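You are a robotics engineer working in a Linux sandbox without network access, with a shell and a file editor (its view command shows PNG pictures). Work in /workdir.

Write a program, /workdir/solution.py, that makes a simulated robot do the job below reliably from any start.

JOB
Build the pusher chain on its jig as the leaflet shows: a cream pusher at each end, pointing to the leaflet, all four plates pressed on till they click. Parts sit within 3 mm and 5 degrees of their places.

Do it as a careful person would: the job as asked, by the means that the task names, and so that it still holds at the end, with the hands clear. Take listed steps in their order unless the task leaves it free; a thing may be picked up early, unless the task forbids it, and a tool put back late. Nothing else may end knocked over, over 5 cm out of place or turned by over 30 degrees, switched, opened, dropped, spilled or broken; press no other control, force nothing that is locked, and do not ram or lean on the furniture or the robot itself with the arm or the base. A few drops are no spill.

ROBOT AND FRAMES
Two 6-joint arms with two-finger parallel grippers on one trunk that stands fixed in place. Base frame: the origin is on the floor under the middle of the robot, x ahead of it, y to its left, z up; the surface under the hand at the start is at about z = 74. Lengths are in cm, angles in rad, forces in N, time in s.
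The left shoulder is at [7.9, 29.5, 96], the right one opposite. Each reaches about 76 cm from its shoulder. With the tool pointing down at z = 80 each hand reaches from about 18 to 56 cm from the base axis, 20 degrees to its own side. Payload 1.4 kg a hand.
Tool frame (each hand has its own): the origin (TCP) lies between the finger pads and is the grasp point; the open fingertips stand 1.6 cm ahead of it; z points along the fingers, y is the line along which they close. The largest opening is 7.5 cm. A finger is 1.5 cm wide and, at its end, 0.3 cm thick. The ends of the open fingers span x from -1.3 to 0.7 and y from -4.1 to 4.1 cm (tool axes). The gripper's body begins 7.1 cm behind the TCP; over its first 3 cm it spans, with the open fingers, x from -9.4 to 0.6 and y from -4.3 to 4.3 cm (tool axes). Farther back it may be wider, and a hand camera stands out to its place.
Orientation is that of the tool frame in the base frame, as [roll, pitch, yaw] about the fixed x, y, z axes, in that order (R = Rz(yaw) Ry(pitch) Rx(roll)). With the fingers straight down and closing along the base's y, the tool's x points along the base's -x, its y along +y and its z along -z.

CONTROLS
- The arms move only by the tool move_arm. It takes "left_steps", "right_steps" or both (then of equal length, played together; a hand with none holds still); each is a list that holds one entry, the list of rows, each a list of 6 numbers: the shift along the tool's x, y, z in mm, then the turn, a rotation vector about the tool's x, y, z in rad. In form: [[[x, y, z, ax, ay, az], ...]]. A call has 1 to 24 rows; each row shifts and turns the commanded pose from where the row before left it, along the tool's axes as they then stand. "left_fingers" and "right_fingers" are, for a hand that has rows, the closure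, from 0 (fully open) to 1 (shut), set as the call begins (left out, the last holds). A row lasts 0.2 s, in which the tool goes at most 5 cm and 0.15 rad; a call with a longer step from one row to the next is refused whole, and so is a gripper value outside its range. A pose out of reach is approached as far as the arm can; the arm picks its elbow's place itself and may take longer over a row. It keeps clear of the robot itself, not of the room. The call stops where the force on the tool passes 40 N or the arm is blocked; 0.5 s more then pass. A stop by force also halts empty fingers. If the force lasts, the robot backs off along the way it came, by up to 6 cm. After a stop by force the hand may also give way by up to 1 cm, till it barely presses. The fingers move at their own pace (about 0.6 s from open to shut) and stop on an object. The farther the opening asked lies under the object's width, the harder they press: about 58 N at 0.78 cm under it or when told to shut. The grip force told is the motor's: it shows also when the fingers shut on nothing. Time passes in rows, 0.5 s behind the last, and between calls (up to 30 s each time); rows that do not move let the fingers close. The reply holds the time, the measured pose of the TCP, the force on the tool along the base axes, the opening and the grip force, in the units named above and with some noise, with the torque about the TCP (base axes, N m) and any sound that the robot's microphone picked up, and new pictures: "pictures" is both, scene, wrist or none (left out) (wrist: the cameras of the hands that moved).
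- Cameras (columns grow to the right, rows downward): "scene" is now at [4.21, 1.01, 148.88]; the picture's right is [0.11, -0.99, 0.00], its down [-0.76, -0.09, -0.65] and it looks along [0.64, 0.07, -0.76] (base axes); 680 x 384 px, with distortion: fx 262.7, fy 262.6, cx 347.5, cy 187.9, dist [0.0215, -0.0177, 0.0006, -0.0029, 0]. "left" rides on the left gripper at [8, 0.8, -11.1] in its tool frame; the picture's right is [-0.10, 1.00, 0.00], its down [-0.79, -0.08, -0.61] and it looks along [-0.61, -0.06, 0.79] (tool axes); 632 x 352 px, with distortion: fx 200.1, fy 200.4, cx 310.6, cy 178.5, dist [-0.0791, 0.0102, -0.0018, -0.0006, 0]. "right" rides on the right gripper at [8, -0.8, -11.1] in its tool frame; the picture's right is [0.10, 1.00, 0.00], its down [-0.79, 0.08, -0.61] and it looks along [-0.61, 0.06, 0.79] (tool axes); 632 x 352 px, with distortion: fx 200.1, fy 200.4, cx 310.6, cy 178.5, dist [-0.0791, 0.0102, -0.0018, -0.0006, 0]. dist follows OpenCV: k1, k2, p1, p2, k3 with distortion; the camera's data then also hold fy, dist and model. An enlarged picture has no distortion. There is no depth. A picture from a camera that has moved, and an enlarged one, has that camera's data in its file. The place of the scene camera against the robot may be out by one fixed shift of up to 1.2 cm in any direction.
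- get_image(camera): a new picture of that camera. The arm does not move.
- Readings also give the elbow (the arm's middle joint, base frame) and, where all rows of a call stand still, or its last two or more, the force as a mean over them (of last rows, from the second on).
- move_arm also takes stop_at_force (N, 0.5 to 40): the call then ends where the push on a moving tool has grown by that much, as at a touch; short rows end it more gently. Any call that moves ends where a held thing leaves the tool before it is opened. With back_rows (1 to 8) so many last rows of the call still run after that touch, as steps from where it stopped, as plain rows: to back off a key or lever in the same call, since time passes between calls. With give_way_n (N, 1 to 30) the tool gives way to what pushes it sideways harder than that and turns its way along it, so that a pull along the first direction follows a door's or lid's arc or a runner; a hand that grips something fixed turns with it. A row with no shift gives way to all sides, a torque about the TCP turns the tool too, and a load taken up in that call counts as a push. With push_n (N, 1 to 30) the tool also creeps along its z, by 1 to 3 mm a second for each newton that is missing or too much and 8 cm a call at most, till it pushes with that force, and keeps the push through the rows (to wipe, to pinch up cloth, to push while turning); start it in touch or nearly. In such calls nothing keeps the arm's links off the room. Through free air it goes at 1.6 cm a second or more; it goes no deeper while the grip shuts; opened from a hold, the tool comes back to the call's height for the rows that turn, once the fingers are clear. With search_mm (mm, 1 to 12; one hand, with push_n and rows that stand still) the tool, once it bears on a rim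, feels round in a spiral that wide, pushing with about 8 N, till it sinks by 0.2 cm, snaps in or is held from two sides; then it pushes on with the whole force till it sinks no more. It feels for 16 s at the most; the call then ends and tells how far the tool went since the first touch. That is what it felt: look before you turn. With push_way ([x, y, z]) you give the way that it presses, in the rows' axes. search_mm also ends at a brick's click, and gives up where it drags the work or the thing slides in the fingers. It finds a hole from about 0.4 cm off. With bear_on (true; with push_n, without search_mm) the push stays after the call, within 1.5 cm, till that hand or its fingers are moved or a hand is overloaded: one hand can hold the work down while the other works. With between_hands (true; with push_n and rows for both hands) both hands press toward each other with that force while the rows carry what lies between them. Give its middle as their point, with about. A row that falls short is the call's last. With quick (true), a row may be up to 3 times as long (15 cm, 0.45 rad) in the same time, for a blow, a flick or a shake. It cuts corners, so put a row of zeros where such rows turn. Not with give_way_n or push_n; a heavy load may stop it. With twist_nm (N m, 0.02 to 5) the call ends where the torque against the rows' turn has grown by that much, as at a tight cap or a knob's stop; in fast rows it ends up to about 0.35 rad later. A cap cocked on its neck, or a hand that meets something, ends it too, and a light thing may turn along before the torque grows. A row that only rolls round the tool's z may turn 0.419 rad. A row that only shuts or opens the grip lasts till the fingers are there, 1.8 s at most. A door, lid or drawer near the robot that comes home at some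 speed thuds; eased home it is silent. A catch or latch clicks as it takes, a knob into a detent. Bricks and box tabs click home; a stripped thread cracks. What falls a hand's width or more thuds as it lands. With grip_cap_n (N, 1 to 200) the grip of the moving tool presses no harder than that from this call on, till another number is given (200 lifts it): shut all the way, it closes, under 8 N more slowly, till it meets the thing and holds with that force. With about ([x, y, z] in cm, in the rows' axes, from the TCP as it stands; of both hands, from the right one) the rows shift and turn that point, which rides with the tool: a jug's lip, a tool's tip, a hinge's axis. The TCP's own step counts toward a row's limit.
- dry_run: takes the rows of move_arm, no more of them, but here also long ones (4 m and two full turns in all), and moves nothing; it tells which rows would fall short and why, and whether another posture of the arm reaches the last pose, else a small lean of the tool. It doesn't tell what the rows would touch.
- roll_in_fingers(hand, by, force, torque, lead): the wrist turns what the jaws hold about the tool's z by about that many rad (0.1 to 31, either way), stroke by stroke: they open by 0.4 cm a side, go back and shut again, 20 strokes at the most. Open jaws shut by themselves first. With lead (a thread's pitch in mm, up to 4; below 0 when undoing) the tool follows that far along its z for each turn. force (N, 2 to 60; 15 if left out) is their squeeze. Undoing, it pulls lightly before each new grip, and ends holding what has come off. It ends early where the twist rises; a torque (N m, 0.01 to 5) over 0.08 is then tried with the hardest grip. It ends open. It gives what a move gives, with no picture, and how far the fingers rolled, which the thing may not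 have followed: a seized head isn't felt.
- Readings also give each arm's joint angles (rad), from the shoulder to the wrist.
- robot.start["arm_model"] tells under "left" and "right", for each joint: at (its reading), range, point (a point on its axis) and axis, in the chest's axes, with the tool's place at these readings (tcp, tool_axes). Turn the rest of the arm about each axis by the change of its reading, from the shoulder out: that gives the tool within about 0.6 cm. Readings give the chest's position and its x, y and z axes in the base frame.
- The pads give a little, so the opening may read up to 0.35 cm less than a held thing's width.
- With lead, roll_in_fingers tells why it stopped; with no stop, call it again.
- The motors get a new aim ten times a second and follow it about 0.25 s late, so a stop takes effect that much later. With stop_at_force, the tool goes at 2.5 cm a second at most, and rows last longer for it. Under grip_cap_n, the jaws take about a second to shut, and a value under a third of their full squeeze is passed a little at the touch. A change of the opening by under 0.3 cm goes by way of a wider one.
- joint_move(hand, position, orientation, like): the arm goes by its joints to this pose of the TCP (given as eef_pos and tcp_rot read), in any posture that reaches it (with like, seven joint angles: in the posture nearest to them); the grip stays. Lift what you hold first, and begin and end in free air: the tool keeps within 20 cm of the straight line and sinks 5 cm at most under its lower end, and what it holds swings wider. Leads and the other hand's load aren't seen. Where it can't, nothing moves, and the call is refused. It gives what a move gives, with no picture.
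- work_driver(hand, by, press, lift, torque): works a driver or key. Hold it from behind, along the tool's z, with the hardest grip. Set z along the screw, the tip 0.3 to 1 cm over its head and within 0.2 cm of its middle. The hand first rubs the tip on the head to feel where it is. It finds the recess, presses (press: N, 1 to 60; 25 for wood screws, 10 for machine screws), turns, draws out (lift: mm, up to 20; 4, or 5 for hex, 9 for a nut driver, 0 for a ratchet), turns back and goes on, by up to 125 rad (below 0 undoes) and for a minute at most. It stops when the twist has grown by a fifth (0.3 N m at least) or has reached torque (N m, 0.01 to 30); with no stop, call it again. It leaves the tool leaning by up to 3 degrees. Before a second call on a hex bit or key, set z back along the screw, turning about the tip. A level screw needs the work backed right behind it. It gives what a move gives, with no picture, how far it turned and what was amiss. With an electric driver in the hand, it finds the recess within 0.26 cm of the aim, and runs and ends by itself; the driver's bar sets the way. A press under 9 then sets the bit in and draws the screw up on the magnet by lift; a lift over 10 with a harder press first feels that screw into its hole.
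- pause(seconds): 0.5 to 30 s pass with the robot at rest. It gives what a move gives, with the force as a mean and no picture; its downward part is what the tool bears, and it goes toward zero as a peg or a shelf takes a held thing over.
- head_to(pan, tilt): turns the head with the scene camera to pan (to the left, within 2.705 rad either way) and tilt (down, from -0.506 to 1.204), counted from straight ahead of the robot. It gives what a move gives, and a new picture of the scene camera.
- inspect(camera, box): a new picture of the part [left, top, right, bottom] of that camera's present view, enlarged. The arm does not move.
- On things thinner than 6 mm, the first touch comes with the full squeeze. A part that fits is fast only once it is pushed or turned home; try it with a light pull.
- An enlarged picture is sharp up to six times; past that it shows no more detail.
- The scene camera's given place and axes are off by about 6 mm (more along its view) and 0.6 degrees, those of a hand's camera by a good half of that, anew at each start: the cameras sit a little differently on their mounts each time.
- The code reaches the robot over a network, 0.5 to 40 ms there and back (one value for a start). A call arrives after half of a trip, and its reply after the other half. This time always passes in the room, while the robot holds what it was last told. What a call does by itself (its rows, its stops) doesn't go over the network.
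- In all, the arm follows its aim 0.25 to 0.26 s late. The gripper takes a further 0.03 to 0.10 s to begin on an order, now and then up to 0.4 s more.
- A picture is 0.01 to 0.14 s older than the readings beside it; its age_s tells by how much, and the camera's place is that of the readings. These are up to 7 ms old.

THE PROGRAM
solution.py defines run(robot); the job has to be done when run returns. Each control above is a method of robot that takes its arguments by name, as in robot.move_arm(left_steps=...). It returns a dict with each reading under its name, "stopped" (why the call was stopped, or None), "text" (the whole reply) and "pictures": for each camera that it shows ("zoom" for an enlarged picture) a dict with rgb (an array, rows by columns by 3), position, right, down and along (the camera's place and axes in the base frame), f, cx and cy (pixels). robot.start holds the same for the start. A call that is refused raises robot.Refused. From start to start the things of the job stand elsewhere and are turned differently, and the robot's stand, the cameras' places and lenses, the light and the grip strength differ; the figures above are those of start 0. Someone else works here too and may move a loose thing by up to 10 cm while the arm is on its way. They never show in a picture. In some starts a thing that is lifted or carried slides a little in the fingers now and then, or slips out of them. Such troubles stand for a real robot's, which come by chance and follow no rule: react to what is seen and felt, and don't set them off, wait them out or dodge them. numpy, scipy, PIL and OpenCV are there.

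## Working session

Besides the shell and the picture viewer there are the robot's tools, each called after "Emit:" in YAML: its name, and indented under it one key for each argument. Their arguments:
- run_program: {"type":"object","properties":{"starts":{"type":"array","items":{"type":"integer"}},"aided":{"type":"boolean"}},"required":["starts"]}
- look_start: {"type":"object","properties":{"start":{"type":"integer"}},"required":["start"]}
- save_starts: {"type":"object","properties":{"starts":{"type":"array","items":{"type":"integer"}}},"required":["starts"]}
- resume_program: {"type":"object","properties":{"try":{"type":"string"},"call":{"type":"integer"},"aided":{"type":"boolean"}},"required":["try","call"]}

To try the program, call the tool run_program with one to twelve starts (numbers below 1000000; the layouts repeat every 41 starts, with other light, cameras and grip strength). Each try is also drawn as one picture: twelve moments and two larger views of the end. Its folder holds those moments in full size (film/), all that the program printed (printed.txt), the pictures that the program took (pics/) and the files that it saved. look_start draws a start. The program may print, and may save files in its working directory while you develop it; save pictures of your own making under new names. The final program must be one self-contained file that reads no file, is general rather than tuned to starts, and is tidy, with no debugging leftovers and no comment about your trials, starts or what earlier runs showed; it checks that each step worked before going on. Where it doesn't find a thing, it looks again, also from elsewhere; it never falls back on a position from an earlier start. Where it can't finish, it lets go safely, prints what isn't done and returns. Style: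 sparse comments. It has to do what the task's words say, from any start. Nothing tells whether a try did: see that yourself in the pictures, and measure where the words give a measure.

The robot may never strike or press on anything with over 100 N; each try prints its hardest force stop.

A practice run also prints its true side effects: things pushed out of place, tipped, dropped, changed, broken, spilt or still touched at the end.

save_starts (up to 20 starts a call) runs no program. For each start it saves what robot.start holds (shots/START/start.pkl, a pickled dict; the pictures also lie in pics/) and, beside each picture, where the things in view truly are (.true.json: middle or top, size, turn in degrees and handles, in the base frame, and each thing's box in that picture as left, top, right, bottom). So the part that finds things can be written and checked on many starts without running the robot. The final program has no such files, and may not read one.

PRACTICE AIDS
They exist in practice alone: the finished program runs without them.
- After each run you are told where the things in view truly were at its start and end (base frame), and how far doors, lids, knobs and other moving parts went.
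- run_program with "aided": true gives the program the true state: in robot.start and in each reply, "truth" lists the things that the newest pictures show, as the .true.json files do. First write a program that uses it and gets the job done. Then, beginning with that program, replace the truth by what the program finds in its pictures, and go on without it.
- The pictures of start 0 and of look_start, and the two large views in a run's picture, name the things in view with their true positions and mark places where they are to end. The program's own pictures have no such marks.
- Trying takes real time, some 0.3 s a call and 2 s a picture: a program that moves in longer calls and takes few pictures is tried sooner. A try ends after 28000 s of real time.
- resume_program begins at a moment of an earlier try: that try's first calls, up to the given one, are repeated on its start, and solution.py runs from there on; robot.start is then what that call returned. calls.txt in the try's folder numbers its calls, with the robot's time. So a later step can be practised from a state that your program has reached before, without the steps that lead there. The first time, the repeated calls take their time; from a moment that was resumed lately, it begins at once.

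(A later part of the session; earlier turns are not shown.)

```bash
cd /workdir; cat src/h_arm.py src/i_grasp.py src/g_terrain.py
```

```text
# ---------------------------------------------------------------- driving an arm

OPEN = 7.5
DEAD_BAND = np.array([0.0052, 0.011, 0.003, 0.002, 0.003, 0.003])
STIFFNESS = np.array([80, 80, 80, 10, 10, 10]) * 100  # N cm per rad


class Setback(Exception):
    """A step did not work out."""


def twice(look):
    """Gives a look that ends in a setback a second chance."""
    @functools.wraps(look)
    def again(*args):
        with contextlib.suppress(Setback):
            return look(*args)
        print("   AGAIN", look.__name__)  #DBG
        return look(*args)
    return again


class Arm:
    """One arm. T is where its tool truly is, goal where it should be; the command leads the goal by lead."""

    def __init__(self, robot, side):
        self.robot, self.side, self.cal = robot, side, Calibration(side)
        self.frame = View(robot.start["pictures"][side])
        self.q, self.play, self.drag, self.lead = np.zeros((4, 6))
        self.snaps, self.grip = 0, None
        self.note(robot.start)
        self.play, self.aim = np.zeros(6), self.q
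        self.goal, self.parked = self.T, False

    @property
    def T(self):
        return self.cal.hand(self.q, self.play)

    def note(self, reply):
        angles = Rotation.from_euler("xyz", reply[self.side + "_tcp_rot"]).as_matrix()
        q = joints_for(self.side, pose(reply[self.side + "_eef_pos"], angles))
        self.play = np.clip(self.play + (q - self.q) / np.maximum(BACKLASH, 1e-3), -1, 1)
        self.q, self.gap = q, reply[self.side + "_finger_gap"]
        self.snaps += sum(word in str(reply.get("heard")) for word in ("snap", "click"))
        self.force = np.array(reply.get(self.side + "_mean force", reply[self.side + "_wrist_force"]))  #DBG
        if reply.get("heard"): print("   HEARD", reply["heard"])  #DBG

    def call(self, control, **arguments):
        try:
            reply = control(**arguments)
        except self.robot.Refused as refusal:
            raise Setback(f"the robot refused a call: {refusal}")
        if self.side + "_eef_pos" in reply:
            self.note(reply)
        return reply

    def send(self, aims, still=0, opening=None):
        """Plays the commanded joint angles as rows; a stop raises Setback."""
        rows, before, last = [], self.q - BACKLASH * self.play, self.aim
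        for aim in aims:
            step = inv(forward(self.side, last)) @ forward(self.side, aim)
            pieces = int(max(np.linalg.norm(step[:3, 3]) / 4.0, np.linalg.norm(rotvec(step[:3, :3])) / 0.12)) + 1
            poses = [forward(self.side, q) for q in np.linspace(last, aim, pieces + 1)]
            for A, B in zip(poses, poses[1:]):
                step = inv(A) @ B
                rows.append([*map(float, step[:3, 3] * 10), *map(float, rotvec(step[:3, :3]))])
            last = aim
        rows += [[0.0] * 6] * still
        fingers = {} if opening is None else {self.side + "_fingers": float(np.clip(1 - opening / OPEN, 0, 1))}
        self.parked = False
        for i in range(0, len(rows), 24):
            reply = self.call(self.robot.move_arm, **{self.side + "_steps": [rows[i:i + 24]]}, **fingers)
            if reply["stopped"] or "out of reach" in reply["text"] or "would meet" in reply["text"]:
                self.aim, self.goal, self.lead, self.drag = self.q, self.T, np.zeros(6), np.zeros(6)
                print("STOP", reply["stopped"], self.q, [l[-110:] for l in reply["text"].splitlines() if "reach" in l])  #DBG
                raise Setback(f"the {self.side} arm fell short: {reply['stopped'] or 'out of reach'}")
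        went = self.q - BACKLASH * self.play - before
        self.drag = np.where(np.abs(went) > 0.006, np.sign(went), self.drag + (last - self.aim - went) / DEAD_BAND).clip(-1, 1)
        self.aim = last

    def follow(self, path, still=0, opening=None):
        """Moves along joint angles, taking up the dead band of each joint that turns back."""
        aims, last, drag = [], self.aim, self.drag
        for q in path:
            step = q + self.lead - last
            way = np.sign(step) * (np.abs(step) > 0.0012)
            self.lead = self.lead + way * np.maximum(0.7 - way * drag, 0) * DEAD_BAND
            drag = (drag + (q + self.lead - last) / DEAD_BAND).clip(-1, 1)
            last = q + self.lead
            aims.append(last)
        self.send(aims, still, opening)

    def glide(self, goal, pace=1.5, still=0, opening=None):
        """A straight line to the goal, at so many cm a row."""
        start, twist = self.goal, twist_between(self.goal, goal)
        n = int(max(np.linalg.norm(twist[:3]) / pace, np.linalg.norm(twist[3:]) / 0.08)) + 1
        path = [self.cal.joints(moved(start, twist * (k + 1) / n)) for k in range(n)]
        if leeway(np.array(path)).min() < -0.01:
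            raise Setback(f"the {self.side} arm cannot reach that")
        self.goal = goal
        self.follow(path, still, opening)

    def servo(self, across=0.05, height=0.15, turn=0.6 * DEG, tries=8):
        """Works the tool toward its goal; a height of None leaves the height alone."""
        for _ in range(tries):
            miss = twist_between(self.T, self.goal)
            if height is None:
                miss[2] = 0
            over = np.r_[[np.linalg.norm(miss[:2]) > across] * 2, abs(miss[2]) > (height or 1), np.abs(miss[3:]) > turn]
            if not over.any():
                break
            step = (miss * np.where(over, 0.75, 0.25)).clip(-1, 1)
            self.lead = self.lead + self.cal.joints(moved(self.goal, step)) - self.cal.joints(self.goal)
            self.follow([self.cal.joints(self.goal)])
        print("   servo", _, twist_between(self.T, self.goal) * [10, 10, 10, 57, 57, 57])  #DBG

    def trim(self, point, across, tries=36):
        """Brings a point that rides on the tool right over its goal, by the wrist's finer steps alone."""
        for k in range(tries):
            miss = twist_between(self.T, self.goal, apply(self.T, point))[[0, 1, 5]]
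            if np.abs(miss * (1, 1, 3)).max() < across + 0.001 * k:
                break
            X, points, axes = chain(self.side, self.q)
            slopes = np.c_[np.cross(axes, apply(X, point) - points)[:, :2], axes[:, 2]][3:].T
            step = np.linalg.solve(slopes, miss).clip(-0.012, 0.012)
            matters = np.abs(step) * np.linalg.norm(slopes * [[1], [1], [3]], axis=0) > 0.6 * across
            self.lead = self.lead + np.r_[0, 0, 0, 0.7 * step * matters]
            self.follow([self.cal.joints(self.goal)])
        print("   trim", k, miss * [10, 10, 57])  #DBG

    def bear_down(self, force):
        """Adds so many newtons to the push of the fingertips, by the joints' spring, so that they do not slide."""
        X, points, axes = chain(self.side, self.q)
        self.lead = self.lead - force * np.cross(axes, apply(X, (0, 0, TIP)) - points)[:, 2] / STIFFNESS
        self.send(np.linspace(self.aim, self.cal.joints(self.goal) + self.lead, 4)[1:], 2)

    def fingers(self, opening):
        self.send([], 4, opening)

    def route(self, goal, terrain, load):
        """Joint angles from here to the goal, no higher over the terrain than is needed."""
        start = self.goal
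        ends = self.cal.joints(start), self.cal.joints(goal)
        n = int(max(distance(start, goal) / 2.0, np.abs(ends[1] - ends[0]).max() / 0.06)) + 2
        poses = np.array([self.cal.hand(q) for q in np.linspace(*ends, n + 1)])
        poses[:, 2, 3] = np.linspace(start[2, 3], goal[2, 3], n + 1)
        lift = np.maximum(terrain.depth(poses, np.r_[finger_points(round(self.gap, 1)), load], 1.5) + 1.3,
                          terrain.depth(poses, BULK, 2.0) + 1.5).clip(0)
        apart = np.abs(np.arange(n + 1) - np.arange(n + 1)[:, None])
        lift = (lift - np.maximum(apart - 1, 0) * 0.8).max(1)
        lifted = [raised(X, h) for X, h in zip(poses, lift)]
        rise = [raised(start, h) for h in np.arange(1.5, lift[0], 1.5)]
        fall = [raised(goal, h) for h in np.arange(0, lift[-1], 1.5)][::-1]
        return np.array([self.cal.joints(X) for X in rise + lifted + fall]).clip(LOWEST + 0.02, HIGHEST - 0.02)

    def travel(self, goal, terrain, load=np.zeros((0, 3)), opening=None):
        path = self.route(goal, terrain, load)
        self.goal, self.lead = goal, self.drag * DEAD_BAND
        self.follow(path, 1, opening)
        if np.abs(self.aim - self.q).max() > 0.045:
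            self.aim = self.q + self.drag * DEAD_BAND
            self.lead = self.aim - self.cal.joints(goal)

    def camera(self, values=None):
        return self.cal.hand(self.q, self.play, values) @ self.cal.lens(values)

    def look(self, point=None, half=None):
        """A picture: the whole view, or so many cm to either side of a point."""
        if point is None:
            picture = self.call(self.robot.get_image, camera=self.side)["pictures"][self.side]
        else:
            self.frame.X = self.camera()
            wide = min(half * self.frame.scale(point) / self.frame.size[0], 0.5) * self.frame.size
            middle = self.frame.project(point)[0].clip(wide, self.frame.size - wide)
            box = [int(v) for v in (*(middle - wide), *(middle + wide))]
            picture = self.call(self.robot.inspect, camera=self.side, box=box)["pictures"]["zoom"]
        view = View(picture, self.camera())
        view.blockers = [(gripper(round(self.gap, 1)), inv(self.cal.lens()))]
        return view


# ---------------------------------------------------------------- choosing grasps

PITCHES = np.arange(-45, 31, 7.5) * DEG
SLACK = 1.0
MIDDLE = {PIN: (0, 0, 0.8), INNER: (0, 0, 0.9), PLAIN: (0, 0, 0.15), PUSHER: (0, 1.1, 0.4)}


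def hold(point, closing, pitch, depth):
    """The tool's pose whose pads are centred on the point, with the fingertips' lowest corner at the depth."""
    R = tool(closing, pitch)
    levels = np.linspace(TIP, -2, 73)
    edges = [np.c_[x, 0 * levels, levels] @ R.T for x in (finger_section(levels, 0)[2], 0 * levels + TIP_FRONT)]
    lowest = min(e[0, 2] for e in edges)
    tip = np.linspace(edges[0][0], edges[1][0], 25)
    sides = [np.r_[tip[::way], e] if e[0, 2] > lowest + 1e-6 else e for e, way in zip(edges, (-1, 1))]
    middle = np.mean([[np.interp(lowest + point[2] - depth, s[:, 2], s[:, i]) for i in (0, 1)] for s in sides], 0)
    return pose([point[0] - middle[0], point[1] - middle[1], depth - lowest], R)


class Grasp:
    """The tool's pose G in a held part's frame. A skewed grasp starts from another pose and swings the part round."""

    def __init__(self, G, width, risk, pivot, skew):
        self.G, self.width, self.risk = G, width, risk
        self.start = moved(G, np.r_[0, 0, 0, UP * skew], np.array(pivot))
        self.span = round(width / np.cos(skew) + 1.9 * abs(np.tan(skew)), 2)


@functools.cache
def grasps_of(kind):
    along, across = 90 * DEG, 0.0
    ways = {
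        PIN: [((0, 0, 1.3), along, 0.65, 4.38, 0, 0)]
        + [((x, 0, 1.3), a * DEG, 0.65, 0.78, 1.2, 0) for x in (-HALF, HALF) for a in range(0, 180, 20)],
        INNER: [((0, 0, 1.4), along, 0.55, 5.4, 0.4, 0)]
        + [((x, 0, 1.4), across, 0.45, 1.8, 0.5 * abs(x) + abs(skew) / 10, skew * DEG)
           for x in (0, -1.5, 1.5) for skew in (0, -20, 20, -40, 40)],
        PLAIN: [((x, 0, max(d, -0.05) + 0.17), closing, d, width, risk + 0.3 * abs(x) + extra, 0)
                for x, closing, width, risk in ((0, across, 1.8, 0), (-1, across, 1.8, 0), (1, across, 1.8, 0), (0, along, 5.4, 0.8))
                for d, extra in ((-0.15, 0), (0, 0.15), (0.1, 1.5))]
        + [((0, 0, 0.17), across, 0, 1.8, 4, skew * DEG) for skew in (-30, 30)],
        PUSHER: [((0, y, 0.9), along, 0.48, 1.2, 0.2 * abs(y - 1.9), 0) for y in (0.6, 1.9, 3.2, 4.5)]
        + [((0, 3.8, 0.9), along, 0.48, 1.2, 4, skew * DEG) for skew in (-30, 30)],
    }[kind]
    found = []
    for (point, closing, depth, width, risk, skew), pitch, turn in itertools.product(ways, PITCHES, (0, np.pi)):
        G = hold(point, closing + turn, pitch, depth)
        if SHAPES[kind].gap(apply(G, finger_points(width + SLACK))).min() > 0.12 and (not skew or pitch < -25 * DEG):
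            lean = (pitch / (30 * DEG)) ** 2 * (0.7 if pitch < 0 else 0.3) * (1.7 if kind == PLAIN else 1)
            found.append(Grasp(G, width, risk + lean, point, skew))
    return np.array(found)


def reach_cost(arm, poses):
    """Rises as the poses, or those 5 cm above them, come near the arm's limits or its own shoulder."""
    above = poses.copy()
    above[..., 2, 3] += 5
    q = np.stack([arm.cal.rough_joints(poses), arm.cal.rough_joints(above)])
    room = np.minimum(leeway(q), (q[..., 2] - 0.58) * 0.6).min(0)
    lens = (poses @ (10.4, 0, -12.5, 1))[..., :2]
    column = np.linalg.norm(lens - shoulder(arm.side)[:2], axis=-1)
    cost = 0.8 * (1 - room / 0.25).clip(0) ** 2 + 30 * (0.05 - room).clip(0)
    cost += 0.25 * (15 - column).clip(0) + 2 * (q[0, ..., 2] - 2.45).clip(0)
    return np.where((leeway(q).min(0) > 0.05) & (column > 9.5), cost, np.inf)


def room_cost(terrain, poses, widths):
    """Rises as the open fingers come near anything; infinite where the hand does not fit."""
    cost = np.where(terrain.depth(poses, BULK, 1.0) > -0.7, np.inf, 0.0)
    for width in np.unique(widths):
        these = np.flatnonzero((widths == width) & np.isfinite(cost))
        shut = terrain.depth(poses[these], finger_points(width), 0.1)
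        depths = [terrain.depth(poses[these], finger_points(width + SLACK), grow) for grow in (0.1, 0.3, 0.5)]
        cost[these] += np.where((shut > 0.09) | (depths[0] > 0.22), np.inf, 0)
        cost[these] += 6 * (depths[0] - 0.07).clip(0) + 1.2 * (depths[1] > 0.2) + 0.3 * (depths[2] > 0.2)
    return cost


def grasp_costs(arm, poses, widths, terrain):
    cost = reach_cost(arm, poses)
    able = np.flatnonzero(np.isfinite(cost))
    cost[able] += room_cost(terrain, poses[able], widths[able])
    return cost


def backward(T):
    """The way out of a grasp: as near to straight up as the pads allow."""
    return unit(UP - T[:3, 1] * T[2, 1])


# ---------------------------------------------------------------- heights over the table

CELL, CORNER, CELLS = 0.1, np.array([5.0, -70.0]), np.array([850, 1400])
TRUNK = prism(rect(0, 16.3, -42, 42), 0, 86.5)


class Terrain:
    """The height of the highest thing over each cell of the table."""

    def __init__(self, heights, things=()):
        self.heights, self.grown = heights.copy(), {}
        for shape, X in things:
            for solid in shape.solids:
                self.stamp(solid, X)

    def stamp(self, solid, X):
        corners = apply(X, solid.points)[:, :2]
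        low, high = self.cells(corners.min(0)), self.cells(corners.max(0)) + 1
        x, y = np.meshgrid(*(CORNER[i] + np.arange(low[i], high[i]) * CELL for i in (0, 1)), indexing="ij")
        planes = solid.planes @ inv(X)
        lean = np.where(np.abs(planes[:, 2]) < 1e-6, 1e-6, planes[:, 2])
        z = -(x[..., None] * planes[:, 0] + y[..., None] * planes[:, 1] + planes[:, 3]) / lean
        top, bottom = z[..., lean > 0].min(2), z[..., lean < 0].max(2)
        patch = self.heights[low[0]:high[0], low[1]:high[1]]
        patch[top >= bottom] = np.maximum(patch, top)[top >= bottom]

    @staticmethod
    def cells(points):
        return np.rint((points[..., :2] - CORNER) / CELL).astype(int).clip(0, CELLS - 1)

    def under(self, points, grow=0.0):
        """The highest height within grow of each point; the lowest for a negative grow."""
        if grow not in self.grown:
            size = 2 * round(abs(grow) / CELL) + 1
            kernel = cv2.getStructuringElement(cv2.MORPH_ELLIPSE if size < 22 else cv2.MORPH_RECT, (size, size))
            self.grown[grow] = (cv2.dilate if grow > 0 else cv2.erode)(self.heights, kernel)
        at = self.cells(points)
        return self.grown[grow][at[..., 0], at[..., 1]]

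    def depth(self, poses, points, grow):
        """How far the points, riding on each of the poses, reach into the terrain."""
        world = points @ poses[..., :3, :3].swapaxes(-1, -2) + poses[..., None, :3, 3]
        return (self.under(world, grow) - world[..., 2]).max(-1)


@functools.cache
def finger_points(gap):
    points = []
    for z in np.r_[np.arange(TIP, -2.7, -0.3), np.arange(-3.2, -7.2, -0.6)]:
        inner, outer, back = finger_section(z, gap)
        across = np.linspace(back, TIP_FRONT, int((TIP_FRONT - back) / 0.5) + 2 if z > -3 else 2)
        points += [(x, outer, z) for x in across] + [(x, inner, z) for x in (across if z == TIP else across[[0, -1]])]
    return np.r_[points, np.multiply(points, (1, -1, 1))]


BULK = np.array([*itertools.product(np.linspace(-9.4, 0.8, 7), np.linspace(-4.4, 4.4, 7), [-7.1]),
                 *((x, y, z) for x, z in ((9, -10.4), (7.1, -11.8), (10.45, -12.3), (8.55, -13.7)) for y in (-2.3, 0, 2.3)),
                 *itertools.product((-9.4, -4.4, 1.0, 4.0), (-5.0, 0, 5.0), (-11.0, -16.0, -22.0))])


@functools.cache
def surface_points(kind):
    """Points along the edges of a part's bodies."""
    points = []
    for solid in SHAPES[kind].solids:
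        for ring in np.split(solid.points, 2):
            closed = np.r_[ring, ring[:1]]
            run = np.r_[0, np.linalg.norm(np.diff(closed, axis=0), axis=1).cumsum()]
            points.append(np.stack([np.interp(np.arange(0, run[-1], 0.45), run, c) for c in closed.T], 1))
    return np.concatenate(points)
```

```bash
cd /workdir; cat src/c_models.py src/d_fit.py src/e_detect.py xlib.py
```

```text
# ---------------------------------------------------------------- the jig and the parts
# Jig frame: origin on the table amid the four pockets, x toward the fixed pin, y toward the leaflet.
# Part frame: origin amid the underside, x along the link, a pusher's bar along y.

PITCH, HALF, PLATE, RADIUS = 3.6, 1.8, 0.3, 0.9
POCKETS = (-10.8, -3.6, 3.6, 10.8)
FIXED_PIN = 16.2
FLOOR, FRAME = 1.2, 1.455
SHOULDER, PIN_TOP, INNER_TOP, BAR_TOP = 2.15, 2.81, 1.79, 1.28
BASE, RACK = (-16.249, 19.846, -4.182, 6.645), (-14.229, 17.828, -18.542, -9.064)
RIBS = (-12.5, -8.7, -4.5, -0.7, 3.5, 7.3, 11.4, 15.3)


def add_pin(shape, x, z=0.0, edges=True):
    shape.body(circle(x, 0, 0.39, 12), z + PLATE, z + SHOULDER)
    shape.body(circle(x, 0, 0.248, 10), z + SHOULDER, z + 2.52)
    if edges:
        shape.round(x, 0, 0.39, 0.39, z + 0.4, z + SHOULDER - 0.05, ANY)
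        shape.round(x, 0, 0.248, 0.248, z + SHOULDER + 0.03, z + 2.42, ANY)
        shape.round(x, 0, 0.248, 0.133, z + 2.42, z + PIN_TOP, ANY)
        shape.loop(circle(x, 0, 0.39), z + SHOULDER, ANY, step=0.12)
        shape.loop(circle(x, 0, 0.133), z + PIN_TOP, ANY, step=0.09)
        shape.loop(circle(x, 0, 0.393), z + PLATE, ANY, step=0.12)


def fixture_shape():
    shape = Shape(0.3)
    shape.body(rect(*BASE), 0, FLOOR)
    shape.loop(rect(*BASE), FLOOR, NEUTRAL, rim=True, step=1.0)
    shape.body(rect(-13.2, 16.8, 4.8, 5.8), FLOOR, 3.6)
    walls = [-14.258, *(x + s * 2.743 for x in POCKETS for s in (-1, 1)), 17.85]
    for a, b in zip(walls[::2], walls[1::2]):
        shape.body(rect(a, b, -0.931, 0.931), FLOOR, FRAME)
    shape.body(rect(walls[0], walls[-1], 0.931, 1.743), FLOOR, FRAME)
    shape.body(rect(walls[0], walls[-1], -1.743, -0.931), FLOOR, FRAME)
    shape.loop(rect(walls[0], walls[-1], -1.743, 1.743), FRAME, WARM, rim=True)
    for x in POCKETS:
        shape.loop(rect(x - 2.743, x + 2.743, -0.931, 0.931), FRAME, WARM, hole=True, rim=True, step=0.15)
    add_pin(shape, FIXED_PIN, FLOOR, edges=False)
    shape.loop(rect(-3.779, 7.374, -3.775, -2.21), 1.236, BRIGHT)
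    for x, y in itertools.product((-15.275, 18.876), (-3.192, 5.713)):
        shape.loop(circle(x, y, 0.55), 1.261, BRIGHT, step=0.2)
    shape.body(rect(*RACK), 0, 0.557)
    shape.loop(rect(*RACK), 0.557, WARM, rim=True, step=0.6)
    shape.foot(rect(*RACK), 0, WARM)
    for x in (-13.084, 16.651):
        shape.loop(circle(x, -10.233, 0.55), 0.618, ANY, step=0.3)
    for x in RIBS:
        shape.body(rect(x, x + 0.8, -17.65, -14.15), 0.557, 1.6)
    for x in (-3.6, 4.4):
        shape.body(rect(x, x + 2.75, -10.65, -9.9), 0.557, 1.9)
    return shape


def plate_shape(holes=True):
    shape = Shape(0.15)
    shape.body(stadium(HALF, RADIUS, 6), 0, PLATE)
    shape.loop(stadium(HALF, RADIUS), PLATE, ANY)
    shape.foot(stadium(HALF, RADIUS), 0, FAINT, step=0.25)
    for x in (-HALF, HALF) if holes else ():
        shape.loop(circle(x, 0, 0.25), PLATE, ANY, hole=True, step=0.1)
    return shape


def pin_link_shape():
    shape = plate_shape(holes=False)
    for x in (-HALF, HALF):
        add_pin(shape, x)
    return shape


def inner_link_shape():
    shape = Shape(0.15)
    shape.body(stadium(HALF, RADIUS, 6), 0, PLATE)
    shape.body(stadium(HALF, RADIUS, 6), INNER_TOP - PLATE, INNER_TOP)
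    shape.loop(stadium(HALF, RADIUS), INNER_TOP, ANY)
    shape.foot(stadium(HALF, RADIUS), 0, BLUE)
    for x in (-HALF, HALF):
        shape.loop(circle(x, 0, 0.405), INNER_TOP, BRIGHT, hole=True, step=0.1)
        shape.body(circle(x, 0, 0.86, 12), PLATE, INNER_TOP - PLATE)
        shape.round(x, 0, 0.86, 0.86, 0.35, INNER_TOP - 0.35, BLUE)
    return shape


def pusher_shape():
    shape = plate_shape()
    shape.body(rect(-0.6, 0.6, -0.7, 6.51), PLATE, BAR_TOP)
    shape.body(rect(-0.7, 0.7, 0.5, 2.9), 0, PLATE)
    shape.loop(rect(-0.6, 0.6, -0.7, 6.51), BAR_TOP, BRIGHT, step=0.2)
    for y in (0.097, 2.209):
        shape.loop(circle(0, y, 0.3), BAR_TOP, ANY, step=0.12)
    return shape


FIXTURE = fixture_shape()
PIN, INNER, PLAIN, PUSHER = "pin link", "inner link", "plain plate", "pusher plate"
SHAPES = {PIN: pin_link_shape(), INNER: inner_link_shape(), PLAIN: plate_shape(), PUSHER: pusher_shape()}
# ---------------------------------------------------------------- fitting shapes to pictures

class View:
    """A picture with its camera's pose X; blockers are (shape, pose) pairs that ride with the camera."""

    def __init__(self, picture, X=None):
        self.rgb = picture["rgb"]
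        self.image = cv2.GaussianBlur(self.rgb.astype(np.float32), (0, 0), 0.7)
        self.size = np.array(self.rgb.shape[1::-1])
        self.focal = np.array([picture["f"], picture.get("fy", picture["f"])])
        self.centre = np.array([picture["cx"], picture["cy"]]) - 0.5
        self.dist = np.array(picture.get("dist", np.zeros(5)), float)
        axes = Rotation.from_matrix(np.c_[picture["right"], picture["down"], picture["along"]]).as_matrix()
        self.told = pose(picture["position"], axes)
        self.X = self.told if X is None else X
        self.blockers = []

    def project(self, points):
        c = apply(inv(self.X), np.atleast_2d(points))
        x, y = (c[:, :2] / np.maximum(c[:, 2:], 1e-3)).T
        k1, k2, p1, p2, k3 = self.dist
        r2 = np.minimum(x * x + y * y, 6.0)
        radial = 1 + r2 * (k1 + r2 * (k2 + r2 * k3))
        u = x * radial + 2 * p1 * x * y + p2 * (r2 + 2 * x * x)
        v = y * radial + 2 * p2 * x * y + p1 * (r2 + 2 * y * y)
        return np.c_[u, v] * self.focal + self.centre

    def on_plane(self, pixels, z):
        K = np.array([[self.focal[0], 0, self.centre[0]], [0, self.focal[1], self.centre[1]], [0, 0, 1]])
        flat = cv2.undistortPoints(np.array(pixels, float).reshape(-1, 1, 2), K, self.dist).reshape(-1, 2)
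        rays = np.c_[flat, np.ones(len(flat))] @ self.X[:3, :3].T
        return self.X[:3, 3] + rays * (z - self.X[2, 3]) / np.minimum(rays[:, 2:], -0.05)

    def scale(self, point):
        return self.focal[0] / max(apply(inv(self.X), point)[2], 1.0)

    def shows(self, points, others=(), border=3):
        uv = self.project(points)
        seen = ((uv > border) & (uv < self.size - 1 - border)).all(1)
        for shape, X in [*others, *((s, self.X @ B) for s, B in self.blockers)]:
            back = inv(X)
            seen[seen] = ~shape.hides(apply(back, points[seen]), apply(back, self.X[:3, 3]), 0.05)
        return seen

    def sample(self, uv):
        uv = uv.astype(np.float32)
        return cv2.remap(self.image, uv[..., 0], uv[..., 1], cv2.INTER_LINEAR, borderMode=cv2.BORDER_REPLICATE)


class Probe:
    """Edge strength across a shape's projected edges, and how each edge moves with the shape's pose."""

    def __init__(self, view, shape, X, pivot, reach, others):
        rows = shape.visible(apply(inv(X), view.X[:3, 3]))
        self.total = len(rows)
        self.rows = rows = rows[view.shows(apply(X, rows[:, :3]), others)]
        self.reach, self.count = reach, len(rows)
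        self.points = points = apply(X, rows[:, :3])
        if not self.count:
            return
        self.uv = uv = view.project(points)
        slope = np.stack([view.project(points + d * 1e-3) - uv for d in np.eye(3)], 2) / 1e-3
        tangent = unit(np.einsum("nij,nj->ni", slope, rows[:, 3:6] @ X[:3, :3].T))
        inward = np.einsum("nij,nj->ni", slope, rows[:, 6:9] @ X[:3, :3].T)
        normal = tangent[:, ::-1] * (1, -1)
        self.normal = normal = normal * np.where((normal * inward).sum(1) > 0, -1, 1)[:, None]
        shift = np.einsum("ni,nij->nj", normal, slope)
        self.J = np.c_[shift, np.cross(points - pivot, shift)]
        grid = uv[:, None] + np.arange(-reach - 1, reach + 2)[None, :, None] * normal[:, None]
        before, after = view.sample(grid - tangent[:, None]), view.sample(grid + tangent[:, None])
        colour = (before + after + view.sample(grid)) / 3
        fall = colour[:, :-2] - colour[:, 2:]
        mix = CONTRAST[rows[:, 9].astype(int)]
        free = (rows[:, 9] <= FAINT)[:, None]
        across = np.where(free, np.linalg.norm(fall, axis=2), np.einsum("nsc,nc->ns", fall, mix).clip(0))
        lengthwise = np.linalg.norm(after - before, axis=2)[:, 1:-1]
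        self.rise = across / np.sqrt(colour[:, 1:-1].mean(2) / 100 + 0.15)
        self.strength = self.rise ** 2 / (self.rise ** 2 + 10.0 ** 2)
        self.strength *= across ** 2 / (across ** 2 + 2 * lengthwise ** 2 + 1e-3)

    def peaks(self, most=4):
        """Offsets in pixels and strengths of the best edges across each point."""
        left, mid, right = self.rise[:, :-2], self.rise[:, 1:-1], self.rise[:, 2:]
        worth = np.where((mid >= left) & (mid > right), self.strength[:, 1:-1] * (1 + mid / 300), 0)
        offset = np.arange(1 - self.reach, self.reach) + 0.5 * (left - right) / np.minimum(left - 2 * mid + right, -1e-6)
        best = np.argsort(-worth, axis=1)[:, :most]
        return np.take_along_axis(offset, best, 1), np.take_along_axis(worth, best, 1).clip(max=1)


class Fit:
    """A pose, with the share of its edges that is in view; score tells how well those match, ends how well the crosswise ones do."""

    def __init__(self, X, score=0.0, ends=0.0, count=0, info=np.zeros((6, 6)), share=0.0):
        self.X, self.score, self.ends, self.count, self.info, self.share = X, score, ends, count, info, share


def search(probes, mean, cov):
    """The twist that lays most edge points on edges, by ever narrower random sampling."""
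    prior, centre, width = np.linalg.inv(cov), mean, cov
    for blur in (3.0, 2.0, 1.5, 1.0, 0.7):
        tries = np.r_[[centre], RNG.multivariate_normal(centre, width, 500, method="eigh")]
        worth = -0.01 * np.einsum("ki,ij,kj->k", tries - mean, prior, tries - mean) / 6
        for p in probes:
            keep = slice(None, None, 1 + p.count // 200)
            sigma = blur * max(1, p.reach / 16)
            table = cv2.GaussianBlur(p.strength[keep].astype(np.float32), (0, 1), sigma, sigmaY=0.01) * np.sqrt(sigma)
            at = np.rint(tries @ p.J[keep].T).astype(int) + p.reach
            inside = (at >= 0) & (at <= 2 * p.reach)
            worth += (table[np.arange(len(table)), at.clip(0, 2 * p.reach)] * inside).mean(1) / len(probes)
        elite = tries[np.argsort(-worth)[:25]]
        centre, width = elite[0], np.cov(elite.T) + cov * 2e-3
    return centre


def settle(probes, mean, cov, start, widths):
    """Robust least squares on the nearest edges; the last unknowns are each picture's edge bloom."""
    n = len(probes)
    J = np.concatenate([np.c_[p.J, np.tile(np.eye(n)[i], (p.count, 1))] for i, p in enumerate(probes)])
    offset, worth = (np.concatenate(a) for a in zip(*(p.peaks() for p in probes)))
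    prior = np.eye(6 + n) / 0.3 ** 2
    prior[:6, :6] = np.linalg.inv(cov)
    mean, x = np.r_[mean, np.zeros(n)], np.r_[start, np.zeros(n)]
    for width in widths:
        miss = offset - (J @ x)[:, None]
        pull = worth ** 2 * np.exp(-0.5 * (miss / width) ** 2)
        total = pull.sum(1) + 1e-9
        weight = total / (total + 0.15) / max(1.2, width) ** 2
        data = J.T @ (J * weight[:, None])
        x = x + np.linalg.solve(data + prior, J.T @ (weight * (pull * miss).sum(1) / total) + prior @ (mean - x))
    support = (worth * np.exp(-0.5 * ((offset - (J @ x)[:, None]) / 0.9) ** 2)).max(1)
    bloom = data[6:, 6:] + prior[6:, 6:]
    return x[:6], data[:6, :6] - data[:6, 6:] @ np.linalg.solve(bloom, data[6:, :6]), support


def fit(shape, X, views, cov, others=(), pivot=None, rounds=2, reach=1.0):
    """The pose near X (within cov, about the pivot) at which the shape matches the views."""
    pivot = X[:3, 3] if pivot is None else pivot
    now, width = X, cov * reach ** 2
    for turn in range(rounds + 2):
        wide = turn < rounds
        here = apply(now @ inv(X), pivot)
        extent = np.linalg.norm(apply(now, shape.edges[:, :3]) - here, axis=1).mean()
        slack = np.sqrt(np.diag(width)[:3].max() + np.diag(width)[3:].max() * extent ** 2)
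        probes = [Probe(v, shape, now, here, int(np.clip(2.2 * slack * v.scale(here), 5, 48)) if wide else 5, others)
                  for v in views]
        total = sum(p.total for p in probes)
        probes = [p for p in probes if p.count >= 8]
        if not probes:
            return Fit(X)
        mean = twist_between(now, X, here)
        if wide:
            guess = search(probes, np.zeros(6), width)
            step, info, support = settle(probes, mean, cov, guess, (2.5, 2, 1.5, 1.5))
            width = width * 0.15
        else:
            step, info, support = settle(probes, mean, cov, np.zeros(6), (1.5, 1, 0.8, 0.6, 0.6, 0.6))
        now = moved(now, step, here)
    rows = np.concatenate([p.rows for p in probes])
    due, crosswise = np.where(rows[:, 9] == FAINT, support, 1), np.abs(rows[:, 3]) < 0.75
    ends = (support[crosswise].sum() + 1) / (due[crosswise].sum() + 1)
    return Fit(now, support.sum() / (due.sum() + 1e-9), ends, len(support), info, len(support) / total)


def best_fit(tries, good, *args, **options):
    """The best of several fits, which seek near and far by turns, or the first good one."""
    best = fit(*args, **options, reach=0.3)
    for reach in itertools.islice(itertools.cycle((1.0, 0.6, 1.3)), tries):
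        if best.score < good:
            best = max(best, fit(*args, **options, reach=reach), key=lambda f: f.score)
    return best


# ---------------------------------------------------------------- finding things

BINS = 12
LEVEL = [(0, 0)]
LEANS = {PIN: LEVEL, INNER: LEVEL,
         PLAIN: LEVEL + [(r, 0) for r in (-50, -38, -22, 22, 38, 50)] + [(0, p) for p in (-35, -18, 18, 35)],
         PUSHER: LEVEL + [(-20, 0), (20, 0), (0, -20), (0, 20)]}
COUNT = {PUSHER: 2, INNER: 4, PIN: 4, PLAIN: 2}


def direction_maps(view, box, z, cell):
    """For each direction, how clearly an edge crosses each cell of the box on the plane at z."""
    x, y = np.meshgrid(np.arange(box[0], box[1], cell / 2), np.arange(box[2], box[3], cell / 2), indexing="ij")
    uv = view.project(np.c_[x.ravel(), y.ravel(), np.full(x.size, z)]).reshape(*x.shape, 2)
    plan = view.sample(uv)
    dx, dy = cv2.Sobel(plan, -1, 0, 1) / 4, cv2.Sobel(plan, -1, 1, 0) / 4
    along, cross = (dx * dx - dy * dy).sum(2), 2 * (dx * dy).sum(2)
    power = np.hypot(along, cross) / (plan.mean(2) / 100 + 0.15)
    strength = power / (power + 16.0 ** 2) * ((uv > 2) & (uv < view.size - 3)).all(2)
    angle = np.arctan2(cross, along) / 2
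    maps = []
    for k in range(BINS):
        layer = cv2.dilate((strength * np.cos(angle - k * np.pi / BINS) ** 8).astype(np.float32), np.ones((3, 3)))
        maps.append(cv2.GaussianBlur(layer, (0, 0), 1.0)[::2, ::2])
    return np.array(maps)


def sweep(view, maps, box, z, cell, shape, stances, most):
    """The best (score, pose) pairs of sliding the shape, in each stance, over the direction maps."""
    middle = np.array([box[0] + box[1], box[2] + box[3], 2 * z]) / 2
    eye, pad = view.X[:3, 3] - middle, int(1.3 * np.abs(shape.edges[:, :3]).max() / cell) + 25
    rows, columns = maps.shape[1:]
    padded = np.pad(maps, ((0, 0), (pad, pad), (pad, pad)))
    best, which = np.zeros((rows, columns), np.float32), np.zeros((rows, columns), int)
    for i, X in enumerate(stances):
        if unit(eye) @ X[:3, 2] < 0.22:
            continue
        edges = shape.visible(apply(inv(X), eye))
        edges = edges[edges[:, 9] != FAINT][::1 + len(edges) // 80]
        ends = [apply(X, edges[:, :3] + edges[:, 3:6] * d) for d in (0, 0.01)]
        a, b = (p[:, :2] + (p[:, :2] - eye[:2]) * p[:, 2:] / (eye[2] - p[:, 2:]) for p in ends)
        bins = np.rint((np.arctan2(*(b - a).T[::-1]) / np.pi + 0.5) * BINS).astype(int) % BINS
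        total = np.zeros_like(best)
        for k, (r, c) in zip(bins, (np.rint(a / cell).astype(int) + pad).clip(0, 2 * pad)):
            total += padded[k, r:r + rows, c:c + columns]
        total /= len(bins)
        which[total > best] = i
        best = np.maximum(best, total)
    peaks = np.argwhere(best == cv2.dilate(best, np.ones((7, 7))))
    peaks = peaks[np.argsort(-best[tuple(peaks.T)])[:most]]
    return [(best[r, c], shifted(stances[which[r, c]], (box[0] + r * cell, box[2] + c * cell, z))) for r, c in peaks]


def stances_of(kind):
    turns = np.arange(0, 360 if kind == PUSHER else 180, 9) * DEG
    return [pose(R=rz(yaw) @ ry(pitch * DEG) @ rx(roll * DEG)) for yaw in turns for roll, pitch in LEANS[kind]]
import os
LOGN=[0];TRUTH={}
def draw(view,items,others=()):
    im=view.rgb[:,:,::-1].copy()
    for shape,X in items:
        rows=shape.visible(apply(inv(X),view.X[:3,3]));P=apply(X,rows[:,:3]);P=P[view.shows(P,others)]
        for u in view.project(P): cv2.circle(im,tuple(np.rint(u*8).astype(int)),6,(0,0,255),-1,cv2.LINE_AA,3)
    return im
def log(msg,view=None,items=(),others=()):
    if view is not None:
        LOGN[0]+=1;msg=f'[{LOGN[0]}] '+msg;cv2.imwrite(f'v{LOGN[0]:03d}.jpg',draw(view,items,others))
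    open('log.txt','a').write(msg+'\n')
def print(*a,**k):
    log(' '.join(str(x) for x in a))
def report_parts(b):
    for p in b.parts:
        if not p.seat: log(f'  part {p.kind} {p.X[:3,3]} tilt {tilt_of(p.X)/DEG:.0f} score {p.score:.2f}')
np.set_printoptions(precision=2)
def state(grip,jig,seat,turn,tag):
    D=inv(jig@seat.pose(None,0))@grip.X@pose(R=rz(turn));a=grip.arm
    log(f'  {tag}: at {D[:3,3]*10} rot {rotvec(D[:3,:3])/DEG} F {a.force} gap {a.gap}')
_run=run
def run(robot):
    try:_run(robot)
    except Exception:
        import traceback;log('CRASH '+traceback.format_exc());raise
```

```bash
cd /workdir; cp -r src bak/src_c5; cat src/a_geom.py src/f_model.py src/c_gripper.py replay.py
```

```text
"""Builds the pusher chain on its jig. Lengths are in cm, angles in rad."""
import contextlib
import copy
import functools
import itertools

import cv2
import numpy as np
from scipy.spatial import ConvexHull
from scipy.spatial.transform import Rotation

DEG = np.pi / 180
TABLE = 74.0
UP = np.array([0.0, 0.0, 1.0])
RNG = np.random.default_rng(0)


# ---------------------------------------------------------------- geometry

def rx(a):
    c, s = np.cos(a), np.sin(a)
    return np.array([[1, 0, 0], [0, c, -s], [0, s, c]])


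def ry(a):
    c, s = np.cos(a), np.sin(a)
    return np.array([[c, 0, s], [0, 1, 0], [-s, 0, c]])


def rz(a):
    c, s = np.cos(a), np.sin(a)
    return np.array([[c, -s, 0], [s, c, 0], [0, 0, 1]])


def rot(vector):
    return cv2.Rodrigues(np.array(vector, float))[0]


def rotvec(R):
    return Rotation.from_matrix(R).as_rotvec()


def pose(p=(0, 0, 0), R=np.eye(3)):
    X = np.eye(4)
    X[:3, :3], X[:3, 3] = R, p
    return X


def inv(X):
    return pose(-X[:3, :3].T @ X[:3, 3], X[:3, :3].T)


def apply(X, points):
    return np.asarray(points, float) @ X[:3, :3].T + X[:3, 3]


def unit(v):
    v = np.asarray(v, float)
    return v / np.maximum(np.linalg.norm(v, axis=-1, keepdims=True), 1e-9)


def shifted(X, d):
    return pose(X[:3, 3] + d, X[:3, :3])


def raised(X, height):
    return shifted(X, UP * height)


def moved(X, twist, pivot=None):
    """X shifted by twist[:3] and turned by twist[3:] about the pivot, in world axes."""
    pivot = X[:3, 3] if pivot is None else pivot
    R = rot(twist[3:])
    return pose(pivot + twist[:3] + R @ (X[:3, 3] - pivot), R @ X[:3, :3])


def twist_between(A, B, pivot=None):
    pivot = A[:3, 3] if pivot is None else pivot
    D = B @ inv(A)
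    return np.r_[apply(D, pivot) - pivot, rotvec(D[:3, :3])]


def distance(A, B):
    return np.linalg.norm(A[:3, 3] - B[:3, 3])


def tilt_of(X):
    return np.arccos(np.clip(X[2, 2], -1, 1))


def yaw_of(X):
    return np.arctan2(X[1, 0], X[0, 0])


def spread(xy, z, tilt, yaw):
    return np.diag(np.square([xy, xy, z, tilt * DEG, tilt * DEG, yaw * DEG]))




# ---------------------------------------------------------------- where a hand truly is

BACKLASH = np.array([0.14, 0.026, 0, 0, 0.058, 0.043]) * DEG
VIEW_NOISE = spread(0.09, 0.1, 0.17, 0.08)


class Calibration:
    """Joint offsets, sag, base shift and camera mount of one arm, learnt from pictures of known things."""

    def __init__(self, side):
        self.side, self.mount = side, mount(side)
        offsets = [(0, 0.2), (-0.12, 0.15), (1.0, 0.65), (0.33, 2.3), (0, 1.15), (0, 2.3)]
        sags = [(0.24, 0.09), (-0.58, 0.06), (1.26, 0.45), (1.0, 0.25)]
        angles = offsets + sags + [(0, 0.15), (-0.9, 0.3), (0, 0.45), (0, 0.21), (0, 0.18), (0, 0.2)]
        lengths = [(0, 1.25), (0, 0.55), (-0.08, 0.12), (0, 0.14), (0, 0.25), (0, 0.5)]
        self.values, sigma = np.r_[np.array(angles) * DEG, lengths].T
        self.cov = np.diag(sigma ** 2)

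    def base(self, values):
        return moved(np.eye(4), np.r_[values[16:19], values[10:13]], shoulder(self.side))

    def hand(self, q, play=0.0, values=None):
        values = self.values if values is None else values
        X, points, axes = chain(self.side, q)
        weight = points[[4, 4, 4, 4]] + np.outer([0, 0, 1, 1], X[:3, 3] - points[4]) * 0.4
        lever = (np.cross(UP, weight - points[1:5]) * axes[1:5]).sum(1) / 10
        return self.base(values) @ forward(self.side, q + values[:6] + np.r_[0, values[6:10] * lever, 0] - BACKLASH * play)

    def lens(self, values=None):
        values = self.values if values is None else values
        return self.mount @ pose(values[19:22], rot(values[13:16]))

    def joints(self, X):
        wanted = joints_for(self.side, inv(self.base(self.values)) @ X)
        q = wanted - self.values[:6]
        for _ in range(2):
            q = q + wanted - joints_for(self.side, inv(self.base(self.values)) @ self.hand(q))
        return q

    def rough_joints(self, poses):
        return joints_for(self.side, inv(self.base(self.values)) @ poses) - self.values[:6]

    def slopes(self, camera, pivot):
        """How the camera's pose, a function of the values, moves about the pivot with each of them."""
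        now = camera(self.values)
        return np.array([twist_between(now, camera(self.values + d), pivot) for d in np.eye(22) * 1e-4]).T / 1e-4

    def learn(self, shape, X, view, camera, pivot, noise, least, others=()):
        A = self.slopes(camera, pivot)
        cov = A @ self.cov @ A.T * 2 + noise
        found = best_fit(4, least + 0.2, shape, X, [view], cov, others, pivot, rounds=3)
        miss = twist_between(X, found.X, pivot)
        print("learn", self.side, round(found.score, 2), found.count, miss, miss @ np.linalg.solve(cov, miss))  #DBG
        if found.score < least or found.count < 40 or miss @ np.linalg.solve(cov, miss) > 40:
            return False
        soften = np.linalg.inv(np.eye(6) + found.info @ noise)
        self.cov = np.linalg.inv(np.linalg.inv(self.cov) + A.T @ soften @ found.info @ A)
        self.values = self.values - self.cov @ A.T @ soften @ (found.info + np.linalg.inv(cov)) @ miss
        return True
TIP = 1.6
TIP_FRONT, TIP_BACK = 0.69, -0.49


def finger_section(z, gap):
    """Inner and outer y and the back edge's x of a finger at z along the tool."""
    outer = np.interp(-z, [-TIP, 1.17, 6.0], [0.265, 0.75, 2.75])
    return gap / 2 + 0.018 * (TIP - z), gap / 2 + outer, TIP_BACK - 0.82 * (TIP - z)


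@functools.cache
def gripper(gap):
    """The gripper in its tool frame, with the finger edges that its own camera sees."""
    shape = Shape(0.15)
    for s in (1, -1):
        def corner(z, outer, back):
            section = finger_section(z, gap)
            return np.array([section[2] if back else TIP_FRONT, s * section[outer], z])

        for ends in ((TIP, -1.17), (-1.17, -6.0), (-6.0, -7.5)):
            shape.solids.append(Solid([corner(*key) for key in itertools.product(ends, (0, 1), (0, 1))]))
        pad = np.array([0, -0.02 * s, 0])
        for a, b, inward in ((corner(1.2, 1, 0), corner(-0.75, 1, 0), (0, -s, 0)),
                             (corner(-1.55, 1, 0), corner(-3.6, 1, 0), (0, -s, 0)),
                             (corner(1.3, 0, 1) + pad, corner(-2, 0, 1), (0, s, 0)),
                             (corner(TIP, 0, 1) + (0.2, 0, 0), corner(TIP, 0, 0) - (0.25, 0, 0), (0, s, 0))):
            shape.line([a, b], lambda t: 0 * t + inward, DARK)
        end = [[TIP_FRONT, s * (gap / 2 + y), TIP] for y in (0.1, 0.16)]
        shape.line(end, lambda t: 0 * t + (-1, 0, -1), DARK, step=0.01)
    shape.solids.append(prism(rect(-9.4, 0.8, -4.4, 4.4), -15, -7.1))
    return shape


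def own_fingers(gap):
    """The gripper's edges alone, so that no finger hides them."""
    shape = Shape(0.15)
    shape.edges = gripper(gap).edges
    return shape


"""replays the scene-camera surveys of a run: bench,list of tile sets"""
exec(open('/workdir/dev.py').read())
import json,re,builtins
def pic(f):
    d=json.load(open(f[:-3]+'json'));d['rgb']=cv2.imread(f)[:,:,::-1].copy();return d
def print(*a,**k):pass
def report_parts(b):pass
class FakeRobot:
    def __init__(s,run):
        fs=sorted(glob.glob(f'/workdir/runs/{run}/pics/*.png'),key=lambda f:int(os.path.basename(f).split('_')[0]))
        s.whole=[f for f in fs if f.endswith('scene.png')];s.z=[f for f in fs if f.endswith('zoom.png') and json.load(open(f[:-3]+'json'))['position'][2]>140];s.i=0
    def head_to(s,**k):return {'pictures':{'scene':pic(s.whole[-1])}}
    def inspect(s,**k):s.i+=1;return {'pictures':{'zoom':pic(s.z[s.i-1])}}
class A:
    def __init__(s,side):s.side=side;s.cal=Calibration(side);s.parked=True
def replay(run):
    b=Bench.__new__(Bench);b.robot=FakeRobot(run);b.arms=[A(k) for k in SIDES];b.parts=[];b.mishaps=[];b.rise=0;b.find_jig();return b
def goto(b,k,stages=0):
    b.robot.i=1+9*k;b.parts=[]
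    for st in STAGES[:stages]:
        for seat in st:
            p=Part(seat.kind,b.jig@seat.pose(),None);p.seat=seat;b.parts.append(p)
```

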